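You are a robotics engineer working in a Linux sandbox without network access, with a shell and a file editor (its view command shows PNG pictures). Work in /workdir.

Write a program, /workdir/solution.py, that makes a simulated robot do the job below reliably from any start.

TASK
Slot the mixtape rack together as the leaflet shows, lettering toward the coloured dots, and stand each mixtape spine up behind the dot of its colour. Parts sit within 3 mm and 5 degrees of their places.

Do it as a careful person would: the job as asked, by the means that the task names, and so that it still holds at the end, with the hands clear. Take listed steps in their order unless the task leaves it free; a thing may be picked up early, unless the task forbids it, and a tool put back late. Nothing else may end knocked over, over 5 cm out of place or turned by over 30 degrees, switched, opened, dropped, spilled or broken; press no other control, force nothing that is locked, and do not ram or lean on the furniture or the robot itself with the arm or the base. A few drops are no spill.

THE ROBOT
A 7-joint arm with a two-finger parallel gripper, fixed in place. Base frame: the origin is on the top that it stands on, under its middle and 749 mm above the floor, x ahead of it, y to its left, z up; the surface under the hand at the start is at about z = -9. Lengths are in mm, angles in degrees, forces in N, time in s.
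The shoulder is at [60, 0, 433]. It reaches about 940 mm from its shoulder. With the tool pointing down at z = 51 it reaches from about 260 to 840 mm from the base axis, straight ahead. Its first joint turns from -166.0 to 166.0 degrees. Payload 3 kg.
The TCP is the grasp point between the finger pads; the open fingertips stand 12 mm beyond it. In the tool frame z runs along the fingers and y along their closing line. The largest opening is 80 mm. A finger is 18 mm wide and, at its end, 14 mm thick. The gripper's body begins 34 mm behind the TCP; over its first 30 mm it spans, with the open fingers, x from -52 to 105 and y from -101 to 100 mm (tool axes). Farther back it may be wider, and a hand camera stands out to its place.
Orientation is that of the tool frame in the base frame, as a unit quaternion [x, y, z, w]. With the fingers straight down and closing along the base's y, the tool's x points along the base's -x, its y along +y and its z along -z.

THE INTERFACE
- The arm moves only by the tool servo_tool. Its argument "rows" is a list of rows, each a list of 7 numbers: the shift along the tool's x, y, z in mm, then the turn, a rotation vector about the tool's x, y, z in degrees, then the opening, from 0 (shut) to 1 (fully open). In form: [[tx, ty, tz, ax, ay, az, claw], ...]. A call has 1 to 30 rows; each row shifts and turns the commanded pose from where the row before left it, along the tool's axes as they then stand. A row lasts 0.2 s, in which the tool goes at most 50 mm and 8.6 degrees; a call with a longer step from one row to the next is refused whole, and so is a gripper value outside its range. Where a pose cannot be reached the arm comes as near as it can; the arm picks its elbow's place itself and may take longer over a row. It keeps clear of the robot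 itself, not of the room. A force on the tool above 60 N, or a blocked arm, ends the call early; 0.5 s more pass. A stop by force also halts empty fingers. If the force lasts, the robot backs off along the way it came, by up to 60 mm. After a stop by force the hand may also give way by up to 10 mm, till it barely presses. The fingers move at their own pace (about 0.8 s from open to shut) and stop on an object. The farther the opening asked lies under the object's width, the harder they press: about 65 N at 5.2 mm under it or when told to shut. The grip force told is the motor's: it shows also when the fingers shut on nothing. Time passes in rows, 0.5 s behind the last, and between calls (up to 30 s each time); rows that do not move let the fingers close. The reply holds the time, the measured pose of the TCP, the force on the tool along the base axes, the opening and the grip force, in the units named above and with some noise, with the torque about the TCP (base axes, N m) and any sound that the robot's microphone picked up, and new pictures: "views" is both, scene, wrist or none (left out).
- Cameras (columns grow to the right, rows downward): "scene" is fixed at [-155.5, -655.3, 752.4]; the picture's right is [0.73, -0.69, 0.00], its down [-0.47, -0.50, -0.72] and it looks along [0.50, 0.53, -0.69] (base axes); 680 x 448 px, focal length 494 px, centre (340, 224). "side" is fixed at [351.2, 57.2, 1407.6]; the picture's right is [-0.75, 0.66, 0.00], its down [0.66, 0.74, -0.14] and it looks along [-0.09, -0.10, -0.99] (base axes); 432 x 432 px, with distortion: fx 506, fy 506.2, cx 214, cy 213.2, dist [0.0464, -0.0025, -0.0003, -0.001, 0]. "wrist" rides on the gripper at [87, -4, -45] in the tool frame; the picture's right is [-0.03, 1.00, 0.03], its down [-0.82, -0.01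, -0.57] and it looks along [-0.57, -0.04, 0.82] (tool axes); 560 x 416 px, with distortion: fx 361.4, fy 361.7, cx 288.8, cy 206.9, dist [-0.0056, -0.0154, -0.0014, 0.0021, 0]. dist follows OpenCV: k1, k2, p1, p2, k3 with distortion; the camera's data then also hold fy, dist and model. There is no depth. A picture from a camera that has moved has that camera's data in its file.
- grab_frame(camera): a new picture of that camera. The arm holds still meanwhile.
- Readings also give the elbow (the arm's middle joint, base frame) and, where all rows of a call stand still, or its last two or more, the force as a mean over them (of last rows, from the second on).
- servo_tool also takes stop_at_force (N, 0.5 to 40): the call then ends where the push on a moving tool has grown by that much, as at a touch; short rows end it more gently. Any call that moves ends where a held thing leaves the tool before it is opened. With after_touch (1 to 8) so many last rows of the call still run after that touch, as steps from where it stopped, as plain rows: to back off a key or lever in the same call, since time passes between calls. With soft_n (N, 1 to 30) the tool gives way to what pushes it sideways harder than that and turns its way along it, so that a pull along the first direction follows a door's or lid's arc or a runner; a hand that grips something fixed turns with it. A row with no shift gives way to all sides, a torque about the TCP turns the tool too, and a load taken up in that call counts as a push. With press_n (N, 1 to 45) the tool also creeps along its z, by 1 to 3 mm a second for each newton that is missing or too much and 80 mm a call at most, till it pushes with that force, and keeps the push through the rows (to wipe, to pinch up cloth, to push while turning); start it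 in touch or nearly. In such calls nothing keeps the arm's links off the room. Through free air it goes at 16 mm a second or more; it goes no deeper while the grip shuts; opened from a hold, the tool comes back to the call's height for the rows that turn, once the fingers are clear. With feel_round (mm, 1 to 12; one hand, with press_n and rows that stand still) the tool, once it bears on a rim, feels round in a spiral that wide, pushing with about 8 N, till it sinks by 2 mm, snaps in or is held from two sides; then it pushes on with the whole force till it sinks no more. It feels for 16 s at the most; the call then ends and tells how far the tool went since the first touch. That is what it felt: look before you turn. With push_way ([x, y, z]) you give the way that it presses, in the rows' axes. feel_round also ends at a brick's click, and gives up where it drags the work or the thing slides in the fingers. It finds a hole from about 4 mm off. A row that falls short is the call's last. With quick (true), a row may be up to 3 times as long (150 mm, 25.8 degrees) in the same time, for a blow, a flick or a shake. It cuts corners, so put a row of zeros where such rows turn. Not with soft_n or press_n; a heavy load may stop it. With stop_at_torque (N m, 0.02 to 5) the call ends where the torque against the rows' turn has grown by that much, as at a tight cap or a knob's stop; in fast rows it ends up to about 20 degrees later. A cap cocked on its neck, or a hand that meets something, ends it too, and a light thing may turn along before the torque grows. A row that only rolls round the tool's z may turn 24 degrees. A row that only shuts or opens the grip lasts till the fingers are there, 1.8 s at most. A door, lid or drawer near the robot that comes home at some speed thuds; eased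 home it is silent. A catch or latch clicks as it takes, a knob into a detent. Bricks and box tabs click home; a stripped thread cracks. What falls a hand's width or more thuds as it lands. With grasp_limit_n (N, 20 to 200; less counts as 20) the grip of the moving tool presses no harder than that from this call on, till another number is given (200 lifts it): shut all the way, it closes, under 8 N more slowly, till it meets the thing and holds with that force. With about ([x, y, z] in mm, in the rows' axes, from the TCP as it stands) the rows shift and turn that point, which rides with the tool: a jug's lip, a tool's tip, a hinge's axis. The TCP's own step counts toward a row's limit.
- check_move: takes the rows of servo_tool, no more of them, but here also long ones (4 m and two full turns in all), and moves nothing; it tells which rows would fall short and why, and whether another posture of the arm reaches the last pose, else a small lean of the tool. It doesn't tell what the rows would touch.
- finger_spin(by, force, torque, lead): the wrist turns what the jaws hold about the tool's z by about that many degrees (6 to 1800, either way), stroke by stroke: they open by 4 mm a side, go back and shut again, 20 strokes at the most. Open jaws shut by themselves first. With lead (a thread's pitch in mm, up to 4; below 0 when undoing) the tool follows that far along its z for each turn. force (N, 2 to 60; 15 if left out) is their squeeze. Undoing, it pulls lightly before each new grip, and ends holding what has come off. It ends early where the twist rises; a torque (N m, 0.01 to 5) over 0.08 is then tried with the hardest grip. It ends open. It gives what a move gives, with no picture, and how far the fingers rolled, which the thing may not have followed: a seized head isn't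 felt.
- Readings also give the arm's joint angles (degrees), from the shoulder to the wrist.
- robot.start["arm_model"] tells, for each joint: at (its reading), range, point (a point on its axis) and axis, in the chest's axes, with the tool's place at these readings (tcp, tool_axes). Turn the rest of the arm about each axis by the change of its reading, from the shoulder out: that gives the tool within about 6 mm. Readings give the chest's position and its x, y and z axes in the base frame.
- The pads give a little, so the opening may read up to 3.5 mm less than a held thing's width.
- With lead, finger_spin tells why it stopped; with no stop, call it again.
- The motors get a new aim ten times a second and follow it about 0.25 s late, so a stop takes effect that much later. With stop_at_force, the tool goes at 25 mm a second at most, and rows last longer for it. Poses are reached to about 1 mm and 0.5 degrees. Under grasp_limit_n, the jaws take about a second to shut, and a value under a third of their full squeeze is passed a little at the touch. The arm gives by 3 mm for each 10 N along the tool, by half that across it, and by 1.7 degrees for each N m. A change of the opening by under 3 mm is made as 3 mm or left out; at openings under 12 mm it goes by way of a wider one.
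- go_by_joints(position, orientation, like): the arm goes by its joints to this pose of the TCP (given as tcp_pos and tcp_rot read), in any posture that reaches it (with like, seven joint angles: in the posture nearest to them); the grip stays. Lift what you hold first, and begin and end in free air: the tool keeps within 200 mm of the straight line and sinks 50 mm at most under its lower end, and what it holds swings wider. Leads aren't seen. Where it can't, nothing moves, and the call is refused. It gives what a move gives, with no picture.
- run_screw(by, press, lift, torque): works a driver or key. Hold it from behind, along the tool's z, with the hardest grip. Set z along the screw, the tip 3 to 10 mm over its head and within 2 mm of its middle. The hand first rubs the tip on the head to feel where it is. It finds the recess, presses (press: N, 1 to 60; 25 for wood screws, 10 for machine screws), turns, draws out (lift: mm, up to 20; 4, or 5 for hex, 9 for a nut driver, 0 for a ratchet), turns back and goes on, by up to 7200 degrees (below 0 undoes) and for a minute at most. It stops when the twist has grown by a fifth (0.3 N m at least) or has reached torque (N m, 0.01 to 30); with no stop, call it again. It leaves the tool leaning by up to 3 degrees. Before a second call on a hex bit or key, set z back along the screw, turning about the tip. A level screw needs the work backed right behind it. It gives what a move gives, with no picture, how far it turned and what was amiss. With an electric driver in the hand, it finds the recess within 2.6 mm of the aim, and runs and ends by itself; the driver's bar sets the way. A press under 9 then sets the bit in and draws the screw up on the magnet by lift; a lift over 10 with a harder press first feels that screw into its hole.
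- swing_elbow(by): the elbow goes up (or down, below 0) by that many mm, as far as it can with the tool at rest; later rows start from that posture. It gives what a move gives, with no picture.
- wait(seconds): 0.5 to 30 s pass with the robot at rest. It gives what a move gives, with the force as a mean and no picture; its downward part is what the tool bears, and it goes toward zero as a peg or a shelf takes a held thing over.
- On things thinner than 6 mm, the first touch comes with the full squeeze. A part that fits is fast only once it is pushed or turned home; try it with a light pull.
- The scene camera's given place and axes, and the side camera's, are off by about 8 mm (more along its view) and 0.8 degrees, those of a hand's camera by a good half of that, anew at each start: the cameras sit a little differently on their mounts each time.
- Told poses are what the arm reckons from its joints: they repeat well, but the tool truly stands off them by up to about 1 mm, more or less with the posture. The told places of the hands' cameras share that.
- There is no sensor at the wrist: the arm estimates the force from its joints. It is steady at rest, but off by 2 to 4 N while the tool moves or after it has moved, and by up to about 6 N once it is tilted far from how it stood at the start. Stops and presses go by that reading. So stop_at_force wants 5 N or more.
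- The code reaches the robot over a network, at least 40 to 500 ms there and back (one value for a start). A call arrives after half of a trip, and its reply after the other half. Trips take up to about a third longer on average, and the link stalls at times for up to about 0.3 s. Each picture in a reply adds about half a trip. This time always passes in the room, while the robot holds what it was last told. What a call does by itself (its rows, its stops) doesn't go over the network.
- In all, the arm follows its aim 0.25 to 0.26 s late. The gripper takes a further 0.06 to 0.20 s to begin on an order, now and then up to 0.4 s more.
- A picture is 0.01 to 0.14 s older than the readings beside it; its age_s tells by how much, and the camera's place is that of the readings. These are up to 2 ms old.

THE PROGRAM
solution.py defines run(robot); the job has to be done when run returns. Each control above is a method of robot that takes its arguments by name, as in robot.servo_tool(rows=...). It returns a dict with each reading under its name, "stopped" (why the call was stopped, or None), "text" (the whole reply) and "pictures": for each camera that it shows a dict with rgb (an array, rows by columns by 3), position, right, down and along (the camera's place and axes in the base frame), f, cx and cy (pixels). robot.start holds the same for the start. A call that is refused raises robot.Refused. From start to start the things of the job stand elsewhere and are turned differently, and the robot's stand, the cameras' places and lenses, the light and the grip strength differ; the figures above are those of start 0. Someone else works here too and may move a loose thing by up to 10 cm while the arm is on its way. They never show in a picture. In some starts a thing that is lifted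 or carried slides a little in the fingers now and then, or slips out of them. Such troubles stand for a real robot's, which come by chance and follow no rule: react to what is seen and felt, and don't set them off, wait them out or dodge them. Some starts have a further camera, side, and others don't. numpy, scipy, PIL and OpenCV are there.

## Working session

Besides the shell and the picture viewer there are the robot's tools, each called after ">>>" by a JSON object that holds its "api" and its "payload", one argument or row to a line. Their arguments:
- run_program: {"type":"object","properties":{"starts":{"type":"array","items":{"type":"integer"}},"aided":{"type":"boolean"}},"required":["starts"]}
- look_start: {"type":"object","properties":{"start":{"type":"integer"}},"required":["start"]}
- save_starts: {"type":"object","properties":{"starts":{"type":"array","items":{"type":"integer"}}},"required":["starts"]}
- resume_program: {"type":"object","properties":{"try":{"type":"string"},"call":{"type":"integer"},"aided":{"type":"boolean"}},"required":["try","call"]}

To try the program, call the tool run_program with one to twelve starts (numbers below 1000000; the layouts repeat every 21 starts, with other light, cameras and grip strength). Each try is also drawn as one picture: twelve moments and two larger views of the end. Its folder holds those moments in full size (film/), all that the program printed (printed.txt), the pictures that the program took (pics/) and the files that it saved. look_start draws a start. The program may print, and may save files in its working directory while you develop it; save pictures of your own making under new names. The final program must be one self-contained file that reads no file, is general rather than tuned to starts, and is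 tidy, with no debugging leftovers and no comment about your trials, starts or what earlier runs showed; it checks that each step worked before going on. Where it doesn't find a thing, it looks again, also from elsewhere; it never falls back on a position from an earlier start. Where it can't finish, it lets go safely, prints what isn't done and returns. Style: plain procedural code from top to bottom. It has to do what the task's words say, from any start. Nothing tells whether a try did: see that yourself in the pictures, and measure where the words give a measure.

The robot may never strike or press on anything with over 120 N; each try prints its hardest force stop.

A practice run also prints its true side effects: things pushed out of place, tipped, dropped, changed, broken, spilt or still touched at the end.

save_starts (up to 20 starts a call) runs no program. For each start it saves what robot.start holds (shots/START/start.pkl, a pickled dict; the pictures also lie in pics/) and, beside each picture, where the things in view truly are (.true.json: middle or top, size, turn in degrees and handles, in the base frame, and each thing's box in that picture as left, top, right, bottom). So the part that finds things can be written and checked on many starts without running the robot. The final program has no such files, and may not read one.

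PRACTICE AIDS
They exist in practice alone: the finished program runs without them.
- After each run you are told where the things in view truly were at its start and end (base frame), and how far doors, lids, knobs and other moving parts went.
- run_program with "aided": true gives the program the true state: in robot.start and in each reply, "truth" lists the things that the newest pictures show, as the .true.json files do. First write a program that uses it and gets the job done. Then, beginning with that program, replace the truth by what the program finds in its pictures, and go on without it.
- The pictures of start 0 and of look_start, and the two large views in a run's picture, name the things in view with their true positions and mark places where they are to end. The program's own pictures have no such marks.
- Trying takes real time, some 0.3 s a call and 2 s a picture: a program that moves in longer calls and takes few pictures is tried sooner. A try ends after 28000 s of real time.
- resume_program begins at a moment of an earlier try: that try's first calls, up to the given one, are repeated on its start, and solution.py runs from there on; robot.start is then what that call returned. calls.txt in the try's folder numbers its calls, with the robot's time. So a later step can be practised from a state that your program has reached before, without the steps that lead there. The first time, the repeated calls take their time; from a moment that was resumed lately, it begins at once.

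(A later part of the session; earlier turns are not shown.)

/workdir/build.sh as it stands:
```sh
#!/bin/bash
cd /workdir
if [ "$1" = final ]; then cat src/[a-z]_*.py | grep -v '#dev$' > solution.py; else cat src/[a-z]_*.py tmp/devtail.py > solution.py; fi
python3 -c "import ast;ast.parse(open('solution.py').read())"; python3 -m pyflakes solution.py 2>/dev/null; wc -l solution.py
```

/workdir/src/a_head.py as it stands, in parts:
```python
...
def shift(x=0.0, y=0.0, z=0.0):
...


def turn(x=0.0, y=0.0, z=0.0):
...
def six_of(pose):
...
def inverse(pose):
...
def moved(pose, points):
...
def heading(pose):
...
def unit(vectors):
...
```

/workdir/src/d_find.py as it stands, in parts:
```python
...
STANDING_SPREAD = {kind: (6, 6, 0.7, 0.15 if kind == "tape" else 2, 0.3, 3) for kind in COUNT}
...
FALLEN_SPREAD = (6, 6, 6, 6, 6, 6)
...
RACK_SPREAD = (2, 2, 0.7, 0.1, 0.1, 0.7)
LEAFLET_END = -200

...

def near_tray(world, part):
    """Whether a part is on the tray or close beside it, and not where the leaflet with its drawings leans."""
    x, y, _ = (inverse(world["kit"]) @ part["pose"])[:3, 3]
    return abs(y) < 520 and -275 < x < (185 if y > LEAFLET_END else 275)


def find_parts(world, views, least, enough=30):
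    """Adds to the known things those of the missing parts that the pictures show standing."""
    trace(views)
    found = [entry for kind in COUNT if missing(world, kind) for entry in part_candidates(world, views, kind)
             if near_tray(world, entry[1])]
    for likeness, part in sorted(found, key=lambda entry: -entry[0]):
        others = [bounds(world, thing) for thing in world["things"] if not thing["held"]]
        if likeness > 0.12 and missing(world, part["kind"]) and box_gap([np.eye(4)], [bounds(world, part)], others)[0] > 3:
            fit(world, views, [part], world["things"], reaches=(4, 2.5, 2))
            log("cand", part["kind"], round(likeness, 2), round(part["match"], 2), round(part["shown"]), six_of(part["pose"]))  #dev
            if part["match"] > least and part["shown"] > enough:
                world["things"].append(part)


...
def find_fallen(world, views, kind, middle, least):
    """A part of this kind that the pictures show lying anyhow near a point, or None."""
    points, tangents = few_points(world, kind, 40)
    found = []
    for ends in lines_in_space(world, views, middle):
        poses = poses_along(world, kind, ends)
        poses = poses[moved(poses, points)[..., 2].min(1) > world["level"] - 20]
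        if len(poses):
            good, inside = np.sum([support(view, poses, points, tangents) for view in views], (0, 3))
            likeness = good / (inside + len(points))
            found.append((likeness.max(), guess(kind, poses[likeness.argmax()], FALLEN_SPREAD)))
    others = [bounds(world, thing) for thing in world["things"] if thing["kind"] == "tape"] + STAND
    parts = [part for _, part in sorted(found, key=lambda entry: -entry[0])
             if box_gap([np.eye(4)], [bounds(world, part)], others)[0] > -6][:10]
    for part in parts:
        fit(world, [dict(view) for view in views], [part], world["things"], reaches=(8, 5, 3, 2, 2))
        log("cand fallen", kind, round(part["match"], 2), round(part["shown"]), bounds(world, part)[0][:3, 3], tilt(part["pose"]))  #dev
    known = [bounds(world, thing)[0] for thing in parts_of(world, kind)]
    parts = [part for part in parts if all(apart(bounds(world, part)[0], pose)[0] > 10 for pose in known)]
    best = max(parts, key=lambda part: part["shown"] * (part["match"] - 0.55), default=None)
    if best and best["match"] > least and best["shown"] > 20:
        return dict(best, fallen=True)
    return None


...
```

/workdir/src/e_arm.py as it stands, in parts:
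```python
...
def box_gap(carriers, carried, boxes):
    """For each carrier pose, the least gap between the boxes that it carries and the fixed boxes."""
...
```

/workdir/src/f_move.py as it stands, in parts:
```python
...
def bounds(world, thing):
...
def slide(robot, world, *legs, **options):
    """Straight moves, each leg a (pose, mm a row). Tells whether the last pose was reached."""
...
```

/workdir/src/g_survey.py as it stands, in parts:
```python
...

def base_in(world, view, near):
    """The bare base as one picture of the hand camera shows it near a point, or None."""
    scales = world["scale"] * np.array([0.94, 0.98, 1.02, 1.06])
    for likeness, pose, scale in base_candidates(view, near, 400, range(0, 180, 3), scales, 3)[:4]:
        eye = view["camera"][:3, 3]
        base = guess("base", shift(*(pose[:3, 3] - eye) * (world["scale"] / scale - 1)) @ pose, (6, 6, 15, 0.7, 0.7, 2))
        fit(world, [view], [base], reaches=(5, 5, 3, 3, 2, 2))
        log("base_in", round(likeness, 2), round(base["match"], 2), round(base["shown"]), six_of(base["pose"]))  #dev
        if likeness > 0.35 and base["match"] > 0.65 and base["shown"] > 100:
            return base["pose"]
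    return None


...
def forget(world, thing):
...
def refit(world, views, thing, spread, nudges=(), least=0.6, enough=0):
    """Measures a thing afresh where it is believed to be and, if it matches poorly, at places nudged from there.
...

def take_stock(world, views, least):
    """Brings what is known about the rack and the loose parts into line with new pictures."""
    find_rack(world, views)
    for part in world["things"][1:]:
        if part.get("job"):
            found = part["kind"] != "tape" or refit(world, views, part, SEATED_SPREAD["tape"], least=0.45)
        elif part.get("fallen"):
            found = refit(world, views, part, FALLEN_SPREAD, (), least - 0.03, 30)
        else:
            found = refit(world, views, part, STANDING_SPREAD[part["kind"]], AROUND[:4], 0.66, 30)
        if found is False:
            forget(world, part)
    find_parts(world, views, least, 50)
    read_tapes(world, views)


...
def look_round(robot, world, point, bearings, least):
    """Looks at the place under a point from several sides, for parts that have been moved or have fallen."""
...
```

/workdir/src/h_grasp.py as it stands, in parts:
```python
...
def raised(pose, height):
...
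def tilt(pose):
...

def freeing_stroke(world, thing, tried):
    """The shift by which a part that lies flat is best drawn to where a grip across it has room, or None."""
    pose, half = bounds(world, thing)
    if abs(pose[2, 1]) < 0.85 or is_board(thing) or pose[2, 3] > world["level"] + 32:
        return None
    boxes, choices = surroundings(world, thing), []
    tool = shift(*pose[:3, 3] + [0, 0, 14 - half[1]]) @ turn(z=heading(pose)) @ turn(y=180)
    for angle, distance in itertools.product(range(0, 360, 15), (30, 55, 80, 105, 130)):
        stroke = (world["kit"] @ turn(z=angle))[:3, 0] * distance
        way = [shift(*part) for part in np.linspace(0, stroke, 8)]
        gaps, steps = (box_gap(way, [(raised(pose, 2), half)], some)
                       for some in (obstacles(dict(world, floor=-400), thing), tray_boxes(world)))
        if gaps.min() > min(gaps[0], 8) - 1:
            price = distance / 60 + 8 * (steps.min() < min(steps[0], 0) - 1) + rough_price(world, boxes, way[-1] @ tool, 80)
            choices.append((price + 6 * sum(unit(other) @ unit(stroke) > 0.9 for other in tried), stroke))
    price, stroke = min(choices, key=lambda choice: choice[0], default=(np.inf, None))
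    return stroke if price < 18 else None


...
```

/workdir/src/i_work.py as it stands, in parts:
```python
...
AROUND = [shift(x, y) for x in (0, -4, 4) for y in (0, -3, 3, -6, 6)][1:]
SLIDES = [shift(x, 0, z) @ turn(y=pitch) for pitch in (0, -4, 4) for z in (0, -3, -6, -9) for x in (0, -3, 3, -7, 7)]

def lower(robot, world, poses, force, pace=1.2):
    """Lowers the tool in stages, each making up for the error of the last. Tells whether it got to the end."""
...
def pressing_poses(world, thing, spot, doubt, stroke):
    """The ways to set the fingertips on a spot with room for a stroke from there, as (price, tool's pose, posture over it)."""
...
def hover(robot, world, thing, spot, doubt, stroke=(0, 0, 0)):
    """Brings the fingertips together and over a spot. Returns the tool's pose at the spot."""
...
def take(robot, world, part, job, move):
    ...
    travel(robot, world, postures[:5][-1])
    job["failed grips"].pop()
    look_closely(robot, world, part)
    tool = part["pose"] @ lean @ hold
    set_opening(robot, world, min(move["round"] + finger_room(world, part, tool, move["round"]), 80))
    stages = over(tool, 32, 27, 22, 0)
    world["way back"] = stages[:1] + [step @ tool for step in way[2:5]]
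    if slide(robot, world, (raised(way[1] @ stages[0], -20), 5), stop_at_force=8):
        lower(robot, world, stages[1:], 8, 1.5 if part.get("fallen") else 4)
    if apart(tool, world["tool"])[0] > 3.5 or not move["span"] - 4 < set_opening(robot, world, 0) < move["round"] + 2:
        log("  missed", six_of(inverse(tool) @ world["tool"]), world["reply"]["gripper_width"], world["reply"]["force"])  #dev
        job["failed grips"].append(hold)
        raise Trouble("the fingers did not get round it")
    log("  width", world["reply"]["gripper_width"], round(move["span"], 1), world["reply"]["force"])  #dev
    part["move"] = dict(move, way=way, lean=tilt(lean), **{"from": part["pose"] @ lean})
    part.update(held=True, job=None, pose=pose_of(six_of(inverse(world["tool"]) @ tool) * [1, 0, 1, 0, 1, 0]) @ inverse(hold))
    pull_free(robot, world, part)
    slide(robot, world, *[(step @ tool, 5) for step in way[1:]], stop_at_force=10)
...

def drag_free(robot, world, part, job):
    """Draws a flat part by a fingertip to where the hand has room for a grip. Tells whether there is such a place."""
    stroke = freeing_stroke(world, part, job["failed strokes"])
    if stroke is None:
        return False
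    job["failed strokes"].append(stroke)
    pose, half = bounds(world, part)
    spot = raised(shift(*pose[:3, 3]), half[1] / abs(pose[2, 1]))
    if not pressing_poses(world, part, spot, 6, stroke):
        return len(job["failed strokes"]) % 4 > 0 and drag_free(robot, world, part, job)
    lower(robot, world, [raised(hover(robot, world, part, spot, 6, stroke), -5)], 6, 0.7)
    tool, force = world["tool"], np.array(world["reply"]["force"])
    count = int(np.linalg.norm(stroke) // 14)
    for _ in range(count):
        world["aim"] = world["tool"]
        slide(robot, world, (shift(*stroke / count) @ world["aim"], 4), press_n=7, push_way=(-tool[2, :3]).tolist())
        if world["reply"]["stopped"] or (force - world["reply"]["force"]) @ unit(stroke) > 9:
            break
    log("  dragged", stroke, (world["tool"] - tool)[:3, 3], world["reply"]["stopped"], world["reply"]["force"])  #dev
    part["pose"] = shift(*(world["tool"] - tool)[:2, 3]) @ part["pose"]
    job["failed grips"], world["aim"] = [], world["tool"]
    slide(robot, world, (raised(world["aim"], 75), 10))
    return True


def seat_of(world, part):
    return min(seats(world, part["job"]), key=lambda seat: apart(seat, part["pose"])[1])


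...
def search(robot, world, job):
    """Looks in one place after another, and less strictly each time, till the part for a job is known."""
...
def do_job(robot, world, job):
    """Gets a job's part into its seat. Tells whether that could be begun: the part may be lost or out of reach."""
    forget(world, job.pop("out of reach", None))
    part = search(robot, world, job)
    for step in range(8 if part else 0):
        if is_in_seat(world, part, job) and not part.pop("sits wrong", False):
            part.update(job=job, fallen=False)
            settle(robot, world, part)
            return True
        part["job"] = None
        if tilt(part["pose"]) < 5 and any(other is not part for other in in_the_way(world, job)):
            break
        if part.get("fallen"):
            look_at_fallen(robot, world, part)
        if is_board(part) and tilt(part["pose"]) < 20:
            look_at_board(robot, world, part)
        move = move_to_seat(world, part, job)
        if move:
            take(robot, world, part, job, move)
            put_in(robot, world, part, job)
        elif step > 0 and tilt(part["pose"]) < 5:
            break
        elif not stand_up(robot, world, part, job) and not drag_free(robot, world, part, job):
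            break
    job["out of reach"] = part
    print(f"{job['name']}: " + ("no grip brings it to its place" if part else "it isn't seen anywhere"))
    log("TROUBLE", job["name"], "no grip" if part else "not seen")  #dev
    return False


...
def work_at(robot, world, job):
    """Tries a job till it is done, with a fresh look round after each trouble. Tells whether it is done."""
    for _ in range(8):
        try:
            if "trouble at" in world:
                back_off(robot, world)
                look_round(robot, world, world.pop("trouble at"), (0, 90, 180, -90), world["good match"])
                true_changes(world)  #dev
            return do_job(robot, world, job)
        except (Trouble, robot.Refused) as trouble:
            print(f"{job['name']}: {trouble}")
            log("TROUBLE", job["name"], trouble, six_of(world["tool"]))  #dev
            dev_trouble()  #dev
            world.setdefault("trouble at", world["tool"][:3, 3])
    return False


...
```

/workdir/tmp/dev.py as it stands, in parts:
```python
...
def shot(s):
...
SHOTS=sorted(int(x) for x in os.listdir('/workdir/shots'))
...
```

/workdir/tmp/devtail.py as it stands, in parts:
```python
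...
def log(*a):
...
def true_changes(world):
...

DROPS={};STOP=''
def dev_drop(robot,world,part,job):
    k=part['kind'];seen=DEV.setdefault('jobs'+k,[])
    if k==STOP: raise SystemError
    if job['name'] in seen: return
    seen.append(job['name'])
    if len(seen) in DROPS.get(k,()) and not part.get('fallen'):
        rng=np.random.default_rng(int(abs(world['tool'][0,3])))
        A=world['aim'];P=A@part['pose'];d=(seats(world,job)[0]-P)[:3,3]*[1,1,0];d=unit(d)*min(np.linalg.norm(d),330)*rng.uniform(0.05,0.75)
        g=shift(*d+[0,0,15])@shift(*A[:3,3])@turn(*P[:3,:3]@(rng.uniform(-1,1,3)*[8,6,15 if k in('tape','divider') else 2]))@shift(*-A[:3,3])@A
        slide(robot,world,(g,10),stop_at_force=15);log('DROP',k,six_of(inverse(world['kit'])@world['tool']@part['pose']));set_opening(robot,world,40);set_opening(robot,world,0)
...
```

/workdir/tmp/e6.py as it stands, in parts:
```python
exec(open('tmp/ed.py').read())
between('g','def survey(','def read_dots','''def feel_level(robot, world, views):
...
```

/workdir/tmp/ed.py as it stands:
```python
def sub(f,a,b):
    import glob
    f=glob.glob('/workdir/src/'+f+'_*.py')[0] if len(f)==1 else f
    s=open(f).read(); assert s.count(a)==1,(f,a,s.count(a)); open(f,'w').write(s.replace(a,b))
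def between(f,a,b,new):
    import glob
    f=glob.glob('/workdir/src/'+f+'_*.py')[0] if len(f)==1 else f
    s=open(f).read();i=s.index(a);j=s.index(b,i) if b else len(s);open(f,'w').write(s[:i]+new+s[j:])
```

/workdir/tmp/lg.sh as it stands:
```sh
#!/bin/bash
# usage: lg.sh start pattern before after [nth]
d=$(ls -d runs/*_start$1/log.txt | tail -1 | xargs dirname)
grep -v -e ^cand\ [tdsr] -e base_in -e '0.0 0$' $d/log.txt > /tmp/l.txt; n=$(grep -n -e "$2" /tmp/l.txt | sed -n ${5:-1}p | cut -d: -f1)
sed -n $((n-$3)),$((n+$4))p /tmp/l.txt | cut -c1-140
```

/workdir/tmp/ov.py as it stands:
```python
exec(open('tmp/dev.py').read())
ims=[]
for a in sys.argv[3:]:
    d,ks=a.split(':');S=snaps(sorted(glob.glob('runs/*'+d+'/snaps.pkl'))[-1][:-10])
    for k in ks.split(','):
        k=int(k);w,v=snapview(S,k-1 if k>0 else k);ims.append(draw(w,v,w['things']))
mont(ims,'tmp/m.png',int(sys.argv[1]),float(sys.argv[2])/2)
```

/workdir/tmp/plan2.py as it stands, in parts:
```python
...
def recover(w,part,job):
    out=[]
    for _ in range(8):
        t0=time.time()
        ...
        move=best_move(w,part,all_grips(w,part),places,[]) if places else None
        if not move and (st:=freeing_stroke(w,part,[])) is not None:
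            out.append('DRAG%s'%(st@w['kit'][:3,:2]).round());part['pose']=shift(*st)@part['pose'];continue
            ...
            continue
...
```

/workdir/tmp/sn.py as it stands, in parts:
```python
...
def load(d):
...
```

View /workdir/tmp/m2.png

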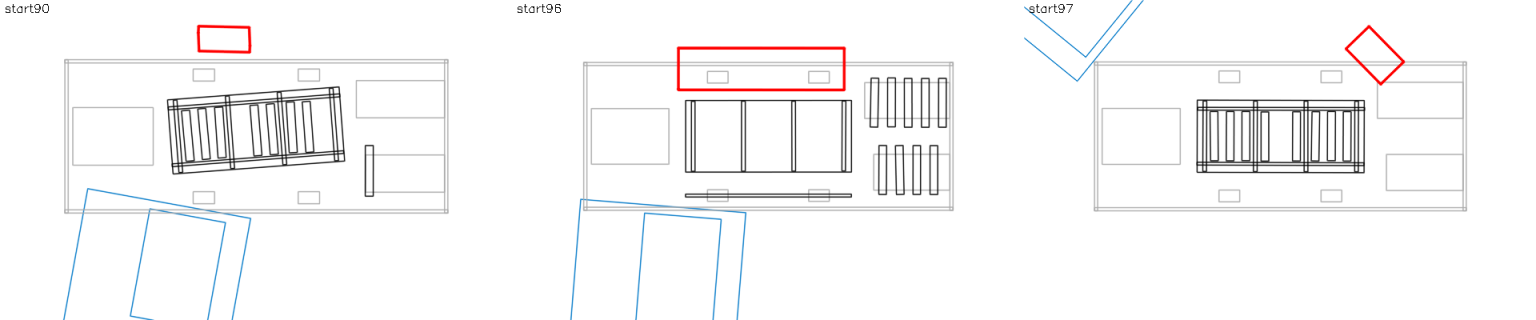

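```bash
cd /workdir && cat tmp/ff.py; sed -n 286,304p runs/033_start90/log.txt | cut -c1-100; python3 tmp/ov.py 2 1.15 start90:58,59,60,61
```

```text
exec(open('tmp/dev.py').read())
d,a,b=sys.argv[1:4];S=snaps(sorted(glob.glob('runs/*'+d))[-1]);views=[snapview(S,k-1)[1] for k in range(int(a),int(b)+1)];w=S[int(b)-1][0]
pt=np.mean([on_level(v,[[280,208]],w['level']+30)[0] for v in views],0);print(pt)
globals()['views_of']=lambda *a:views
t0=time.time();look_round(None,w,pt,(),w['good match']);print(time.time()-t0,[(t['kind'],bounds(w,t)[0][:3,3].round(),round(tilt(t['pose']))) for t in w['things'] if t.get('fallen')],{k:missing(w,k) for k in COUNT})
mont([draw(w,v,w['things']) for v in views],'tmp/m.png',2,.45)
  refit base  [-0.6 0.5 -0.9 -0.3 0.2 -0.1] 0.95 886
  refit tape  [1.3 0.3 -0.1 -0.4 -0.0 -0.1] 1.0 6
  refit tape  [1.7 2.0 0.1 -0.2 0.2 -1.1] 0.76 114
  refit tape  [0.0 0.0 0.0 0.0 -0.0 0.0] 0.0 0
  refit tape  [-0.3 -0.5 -0.5 -0.1 0.0 0.1] 0.98 117
  refit tape  [0.5 0.2 -0.6 -0.2 -0.2 0.0] 0.89 110
  refit tape  [0.0 0.0 0.0 0.0 -0.0 -0.0] 0.0 0
  refit tape  [0.0 0.0 0.0 -0.0 0.0 -0.0] 0.0 0
  refit tape  [0.2 0.3 -0.7 0.2 0.1 -0.0] 0.97 118
cand fallen tape 0.74 14 [462.2 -219.9 168.7] 88.77
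cand fallen tape 0.77 37 [322.9 -134.9 113.7] 89.684
cand fallen tape 0.61 112 [245.6 -286.0 13.4] 85.252
cand fallen tape 0.61 41 [479.2 -353.0 175.8] 147.119
cand fallen tape 0.7 86 [421.9 -609.4 7.9] 82.213
cand fallen tape 0.62 41 [463.1 -325.3 156.8] 123.839
cand fallen tape 0.71 88 [419.9 -607.6 11.4] 80.81
cand fallen tape 0.75 9 [361.6 -187.9 21.5] 88.609
cand fallen tape 0.55 72 [381.8 -581.9 41.3] 89.613
cand fallen tape 0.55 71 [365.8 -235.8 53.3] 89.632
```

View /workdir/tmp/m.png

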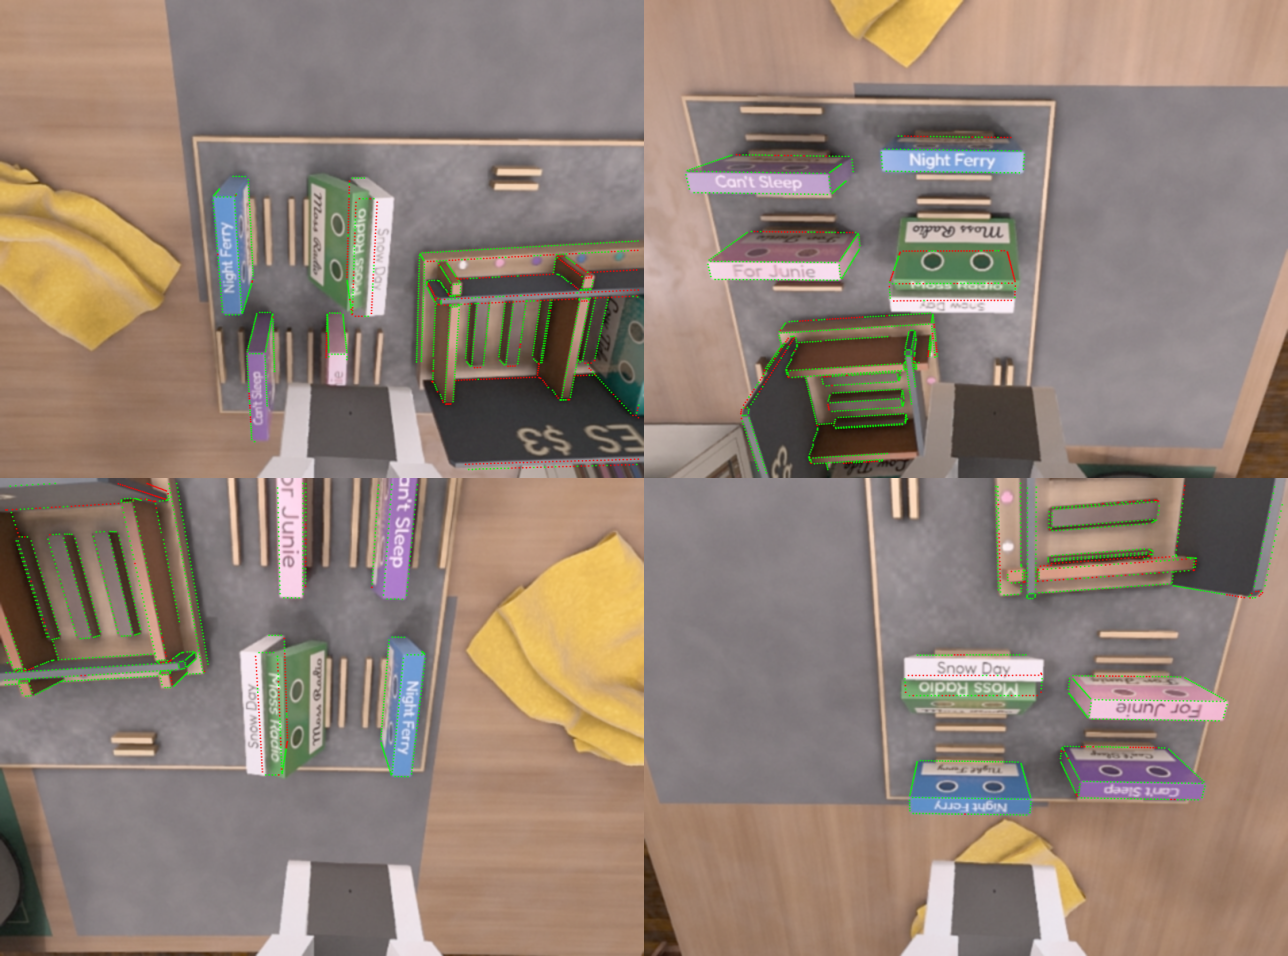

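```bash
cd /workdir && cat > tmp/lf.py <<'E'
exec(open('tmp/dev.py').read())
for s in SHOTS:
    st,things,scale=shot(s);K=inverse([t for t in things if t['kind']=='base'][0]['pose'])
    T=[t for f in glob.glob(f'shots/{s}/pics/*.true.json') for t in json.load(open(f))['things'] if 'leaflet' in t['name']]
    if T: t=T[0];c=moved(K,[t['centre']])[0];print(s,round(scale,2),c.round(),t['size'],t['tilt'],round((t['yaw']+heading(K)+180)%360-180),t['foot_top_z'],'robot',K[:2,3].round())
E
python3 tmp/lf.py | head -24; timeout 500 python3 tmp/why.py start97 start78 start86 start96
```

```text
0 0.94 [285. 182. 128.] [434.0, 199.0, 274.0] 0 -87 [-9.0, 265.0] robot [-321.   44.]
1 0.96 [271. 178. 117.] [403.0, 185.0, 254.0] 0 -88 [-10.0, 245.0] robot [-310.  280.]
6 0.97 [281. 200. 131.] [446.0, 204.0, 282.0] 0 -90 [0.0, 281.0] robot [-297.  164.]
13 0.94 [282.  78. 129.] [440.0, 202.0, 278.0] 0 -88 [-3.0, 275.0] robot [309. 457.]
14 0.98 [294. 127. 127.] [434.0, 199.0, 274.0] 0 -90 [-6.0, 269.0] robot [-337.   37.]
18 0.95 [281. 117. 124.] [420.0, 193.0, 265.0] 0 -87 [-8.0, 257.0] robot [-303.  171.]
21 0.94 [285. 182. 128.] [434.0, 199.0, 274.0] 0 -87 [-9.0, 265.0] robot [-321.   44.]
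start97 tape [ 169. -197.    5.] 95 DEFER NOGRIP(130 places, 1s)
start78 tape [ 161. -162.    8.] 90 DRAG[-14. -53.] DRAG[ 52. -91.] [2s span69 slant15 t12/2p8 tilt90 at [   0. -306.]] [2s span17 slant30 t3/2p6 tilt0 at [   0. -287.]] t10/2p2 SEAT
start86 tape [ 241. -111.   -2.] 90 DEFER NOGRIP(124 places, 1s)
start86 tape [   6. -147.   54.] 0 [12s span17 slant0 t3/1p0 tilt0 at [   0. -284.]] [17s span17 slant0 t1/1p0 tilt0 at [   0. -284.]] [17s span17 slant0 t1/1p0 tilt0 at [   0. -284.]] [17s span17 slant0 t1/1p0 tilt0 at [   0. -284.]] [18s span17 slant0 t1/1p0 tilt0 at [   0. -284.]] [17s span17 slant0 t1/1p0 tilt0 at [   0. -284.]] [17s span17 slant0 t1/1p0 tilt0 at [   0. -284.]] [17s span17 slant0 t1/1p0 tilt0 at [   0. -284.]]
start96 sign [140.  15.  12.] 114 NOGRIP(4 places, 1s)
```

```bash
cd /workdir && python3 - <<'E'
exec(open('tmp/ed.py').read())
sub('d','LEAFLET_END = -200','LEAFLET_END = -165')
E
timeout 500 python3 tmp/why.py start97 start78;  python3 tmp/ov.py 3 0.9 start97:-8,-7,-6 start96:-8,-7,-6
```

```text
start97 tape [ 169. -197.    5.] 95 [2s span66 slant11 t21/2p8 tilt90 at [-103.  249.]] [3s span16 slant15 t4/2p8 tilt0 at [-103.  282.]] t1/1p0 SEAT
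start78 tape [ 161. -162.    8.] 90 DRAG[  34. -126.] [3s span69 slant15 t12/2p8 tilt90 at [   0. -306.]] [2s span17 slant30 t3/2p6 tilt0 at [   0. -287.]] t10/2p2 SEAT
```

View /workdir/tmp/m.png

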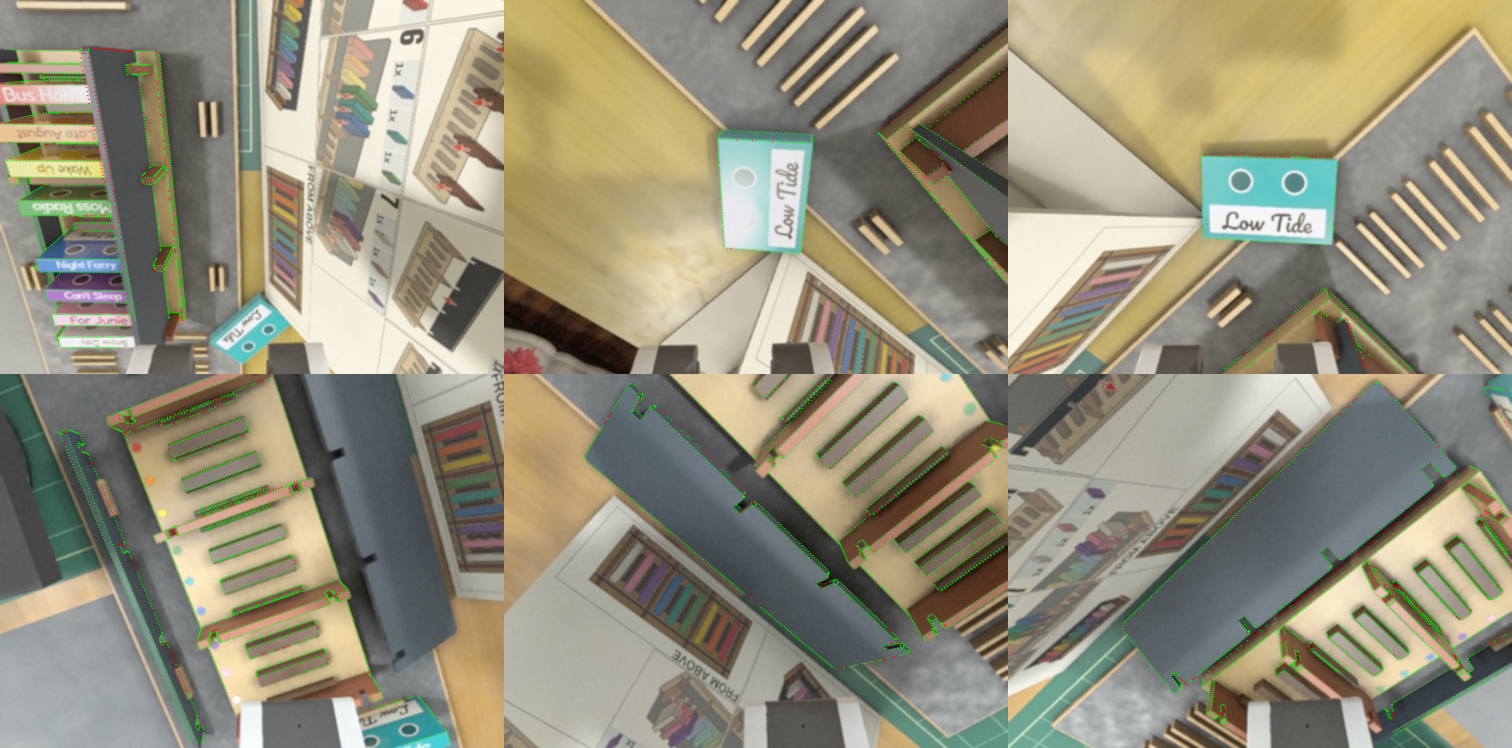

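```bash
cd /workdir && cat > tmp/sl.py <<'E'
import glob,re,collections,sys
C=collections.Counter();N=collections.Counter()
for f in sorted(glob.glob('runs/0*/log.txt')):
    if int(f[5:8])<int(sys.argv[1]): continue
    L=open(f).read().split('\n');kind=None;dropped=False
    for i,l in enumerate(L):
        if l.startswith('take '): kind=l.split()[1];N[kind]+=1;dropped=False
        if l.startswith('DROP'): dropped=True
        if l.startswith('TROUBLE') and ("don't hold" in l or 'left the tool' in l or 'slipped' in l) and not dropped:
            dropped=True
            nxt=[x for x in L[i+1:i+70] if x.startswith(('take ','stand up','TROUBLE','  dragged'))][:1]
            out='ok' if nxt and nxt[0].startswith('take') else 'fallen'
            z=float(re.findall(r'\[[^\]]*\]',l)[-1].strip('[]').split()[2]) if '[' in l else 0
            C[kind,out]+=1
            if kind!='tape' or out!='ok': print(f[5:-8],kind,out,z,end='; ')
print();print(C,N)
E
python3 tmp/sl.py 12
```

```text
021_start4 divider ok 107.5; 021_start9 rail fallen 182.5; 022_start24 divider ok 97.6; 022_start25 tape fallen 83.7; 022_start31 divider ok 96.0; 024_start42 rail ok 27.8; 024_start44 tape fallen 219.3; 024_start48 tape fallen 220.4; 026_start51 tape fallen 55.6; 026_start51 tape fallen 55.0; 026_start51 tape fallen 55.1; 026_start51 tape fallen 54.7; 026_start51 tape fallen 80.4; 026_start51 tape fallen 56.7; 026_start61 tape fallen 27.4; 029_start54 tape fallen 227.9; 029_start63 divider ok 77.4; 033_start90 tape fallen 148.9; 033_start91 divider ok 97.3; 033_start96 sign fallen 262.7; 033_start97 tape fallen 289.8; 
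Counter({('tape', 'ok'): 15, ('tape', 'fallen'): 13, ('divider', 'ok'): 5, ('rail', 'fallen'): 1, ('rail', 'ok'): 1, ('sign', 'fallen'): 1}) Counter({'tape': 633, 'divider': 435, 'rail': 73, 'sign': 72})
```

```bash
cd /workdir && python3 - <<'E'
exec(open('tmp/ed.py').read())
between('d','def near_tray','def find_parts','''def could_be_there(world, part, beyond):
    """Whether a part is at most so far beyond the tray, and not where the leaflet with its drawings leans."""
    x, y, z = (inverse(world["kit"]) @ bounds(world, part)[0])[:3, 3]
    return abs(x) < 165 + beyond and abs(y) < 410 + beyond and not (x > 185 and y > LEAFLET_END and z > 12)


''')
sub('d','if near_tray(world, entry[1])]','if could_be_there(world, entry[1], 110)]')
sub('d','''             if box_gap([np.eye(4)], [bounds(world, part)], others)[0] > -6][:10]''','''             if could_be_there(world, part, 300) and box_gap([np.eye(4)], [bounds(world, part)], others)[0] > -6][:10]''')
sub('g','''            found = refit(world, views, part, FALLEN_SPREAD, (), least - 0.03, 30)
        else:
            found = refit(world, views, part, STANDING_SPREAD[part["kind"]], AROUND[:4], 0.66, 30)
''','''            found = refit(world, views, part, FALLEN_SPREAD, LEANS, least - 0.03, 30)
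        else:
            found = still_standing(world, views, part, least)
''')
sub('g','''def take_stock(''','''def still_standing(world, views, part, least):
    """Like `refit`, for a part that stood in its holder and may have been knocked aslant."""
    found = refit(world, views, part, STANDING_SPREAD[part["kind"]], AROUND[:4], least, 30)
    if found is False and refit(world, views, part, FALLEN_SPREAD, LEANS, least, 60):
        part["fallen"] = tilt(part["pose"]) > 3
        return True
    return found or refit(world, views, part, STANDING_SPREAD[part["kind"]], AROUND[:4], 0.66, 30)


def take_stock(''')
sub('i','''SLIDES = [''','''LEANS = [turn(x=side * lean) for lean in (5, 10, 15, 22, 30) for side in (-1, 1)]
SLIDES = [''')
sub('h','''def freeing_stroke(world, thing, tried):
    """The shift by which a part that lies flat is best drawn to where a grip across it has room, or None."""
''','''def righting_stroke(world, thing):
    """The spot on a leaning mixtape's highest edge and the shift of that spot which tips it upright, or None."""
    pose, half = bounds(world, thing)
    if thing["kind"] != "tape" or abs(pose[2, 0]) > 0.2 or not 0.24 < abs(pose[2, 1]) < 0.8:
        return None
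    to_edge = pose[:3, 1:3] @ (half[1:] * np.sign(pose[2, 1:3]))
    back = unit(pose[:3, 1] * pose[2, 1] * [1, 1, 0])
    return pose[:3, 3] + to_edge + 3 * back, back * (1.6 * half[1] - 2 * to_edge @ back)


def freeing_stroke(world, thing, tried):
    """The spot on a flat part and the shift that best draws it to where a grip across it has room, or None."""
''')
sub('h','''    return stroke if price < 18 else None''','''    return (pose[:3, 3] + [0, 0, half[1] / abs(pose[2, 1])], stroke) if price < 18 else None''')
between('i','def drag_free','def seat_of','''def drag_free(robot, world, part, job):
    """Draws a part by a fingertip so that the hand gets room for a grip, and looks again. Tells whether it could."""
    plan = righting_stroke(world, part) or freeing_stroke(world, part, job["failed strokes"])
    if plan is None:
        return False
    spot, stroke = plan
    job["failed strokes"].append(stroke)
    if not pressing_poses(world, part, shift(*spot), 6, stroke):
        return len(job["failed strokes"]) % 4 > 0 and drag_free(robot, world, part, job)
    lower(robot, world, [raised(hover(robot, world, part, shift(*spot), 6, stroke), -5)], 6, 0.7)
    tool, force = world["tool"], np.array(world["reply"]["force"])
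    count = int(np.linalg.norm(stroke) // 16) + 1
    for _ in range(count):
        world["aim"] = world["tool"]
        slide(robot, world, (shift(*stroke / count) @ world["aim"], 3), press_n=7, push_way=(-tool[2, :3]).tolist())
        if world["reply"]["stopped"] or (force - world["reply"]["force"]) @ unit(stroke) > 9:
            break
    log("  dragged", stroke, (world["tool"] - tool)[:3, 3], world["reply"]["stopped"], world["reply"]["force"])  #dev
    job["failed grips"], world["aim"] = [], world["tool"]
    slide(robot, world, (raised(world["aim"], 75), 10))
    forget(world, part)
    look_round(robot, world, world["tool"][:3, 3], ALL_SIDES, world["good match"])
    true_changes(world)  #dev
    return True


''')
sub('i','''(0, 90, 180, -90), world["good match"])''','''ALL_SIDES, world["good match"])''')
sub('g','''

def base_in(''','''ALL_SIDES = (0, 90, 180, -90)


def base_in(''')
sub('i','''    part = search(robot, world, job)
    for step in range(8 if part else 0):
''','''    for step in range(8):
        part = search(robot, world, job)
        if not part:
            break
''')
E
sed -i "s/sorted(glob.glob('runs\/\*'+d))\[-1\]/sorted(glob.glob('runs\/*'+d+'\/snaps.pkl'))[-1][:-10]/" tmp/ff.py; sed -i "s/(st:=freeing_stroke(w,part,\[\])) is not None:/(st:=(freeing_stroke(w,part,[]) or (0,None))[1]) is not None:/" tmp/plan2.py
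cat >> tmp/ff.py <<'E'
for t in w['things']:
    if t.get('fallen') and (p:=righting_stroke(w,t)): print(p,[(round(c[0],1),six_of(inverse(w['kit'])@c[1]).round()) for c in sorted(pressing_poses(w,t,shift(*p[0]),6,p[1]),key=lambda c:c[0])[:2]])
E
python3 tmp/ff.py start90 58 61; python3 tmp/ff.py start54 21 24; python3 tmp/ff.py start81 19 22; tmp/lg.sh 95 TROUBLE 5 1; tmp/lg.sh 95 TROUBLE 5 1 2;  tmp/lg.sh 99 TROUBLE 16 0
```

```text
[ 291.52 -406.14   39.59]
7.127050161361694 [('tape', array([ 292., -360.,   43.]), 9), ('tape', array([ 293., -388.,   42.]), 28)] {'divider': 0, 'sign': 0, 'rail': 0, 'tape': 0}
(array([ 292.08, -382.52,   76.13]), array([  5.5 , -30.52,   0.  ])) [(np.float64(0.3), array([ -76., -262.,   79.,  138.,  115.,    0.])), (np.float64(0.3), array([ -76., -262.,   79., -115.,  138.,   -0.]))]
[300.24 -22.37  33.88]
13.145559072494507 [('divider', array([290., -52.,  38.]), 90)] {'divider': 0, 'sign': 0, 'rail': 0, 'tape': 0}
[311.78   9.71  32.16]
9.330389261245728 [('divider', array([362.,  26.,  17.]), 63)] {'divider': 0, 'sign': 0, 'rail': 0, 'tape': 0}
  misfit [0.1 -0.5 1.3 0.1 0.8 -0.3]
take tape [-28.0 0.0 62.7 173.9 -0.0 46.6] -3.0 0 8 18.7
 snap 42 t 507.7
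  refit tape  [-0.1 0.1 0.1 0.1 0.1 0.0] 0.99 29
  missed [10.3 1.0 -18.8 -0.2 0.0 -0.0] 26.9 [0.0, 0.1, -0.3]
TROUBLE the mixtape for dot 1 the fingers did not get round it [269.3 -793.4 92.8 168.9 -9.5 44.7]
 snap 43 t 530.7
stand up 0.049 to [106.3 290.0 0.0 -0.0 -0.0 90.0]
take tape [-37.6 0.0 62.7 0.0 180.0 0.0] -12.0 23 8 9.3
 snap 47 t 554.8
  refit tape  [0.6 -0.0 -0.1 0.0 -0.0 -0.0] 1.0 28
  missed [0.7 -2.3 -23.1 0.0 -0.1 0.0] 24.9 [-0.2, 1.8, -0.9]
TROUBLE the mixtape for dot 1 the fingers did not get round it [260.0 -792.8 93.5 -11.1 -178.0 18.6]
 snap 48 t 573.7
 snap 52 t 623.1
  refit tape held [0.0 0.0 -3.8 -0.0 -4.1 -0.0] 0.86 16
  true [-1.8 0.1 5.2] 1 1.782
  end [0.5 -0.2 1.1 -0.0 0.2 0.1] STOP [1.6, -0.7, -0.2]
 snap 53 t 645.1
  refit base  [-5.4 -1.0 0.5 -0.0 -0.0 -0.8] 0.68 49
  refit base  [-0.2 -1.0 0.4 -0.0 0.1 -0.8] 0.56 62
  refit tape  [-5.3 0.4 3.1 -0.4 -2.9 1.3] 0.83 11
  misfit [-5.2 -0.8 0.4 -5.4 1.6 5.9]
 snap 54 t 651.6
 snap 55 t 655.0
  refit base  [-0.3 1.2 0.1 -0.1 0.0 0.7] 0.76 544
  refit base  [-0.3 1.2 0.1 -0.1 0.0 0.7] 0.76 544
  refit tape  [-1.8 -0.4 0.4 0.1 1.4 -0.2] 0.89 41
  misfit [-1.8 -0.3 1.7 -1.8 -0.6 -0.9]
  felt [inf inf]
TROUBLE the mixtape for dot 2 the fingers did not meet the spot where it was seen [265.5 -29.8 180.7 -22.1 -176.9 -0.0]
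```

```bash
cd /workdir && python3 - <<'E'
exec(open('tmp/ed.py').read())
sub('i','''        lower(robot, world, stages[1:], 8, 1.5 if part.get("fallen") else 4)
''','''        if not lower(robot, world, stages[1:], 8, 1.5 if part.get("fallen") else 4):
            log("  short", world["reply"]["text"][:200].replace("\\n", " "))  #dev
            lower(robot, world, [tool], 8, 1.5)
''')
sub('tmp/devtail.py',"DROPS={}","DROPS={'tape':(1,3,5,7),'divider':(4,)}")
sub('tmp/devtail.py',"        g=shift(*d+[0,0,15])","        if k=='tape' and len(seen) in (1,3): d=np.array([0,0,-rng.uniform(20,70)])\n        g=shift(*d+[0,0,15])")
sub('tmp/devtail.py',"*[8,6,15 if k in('tape','divider') else 2]","*([5,3,3] if d[2] else [6,6,12 if k in('tape','divider') else 2])")
E
./build.sh
```

```text
2012 solution.py
```

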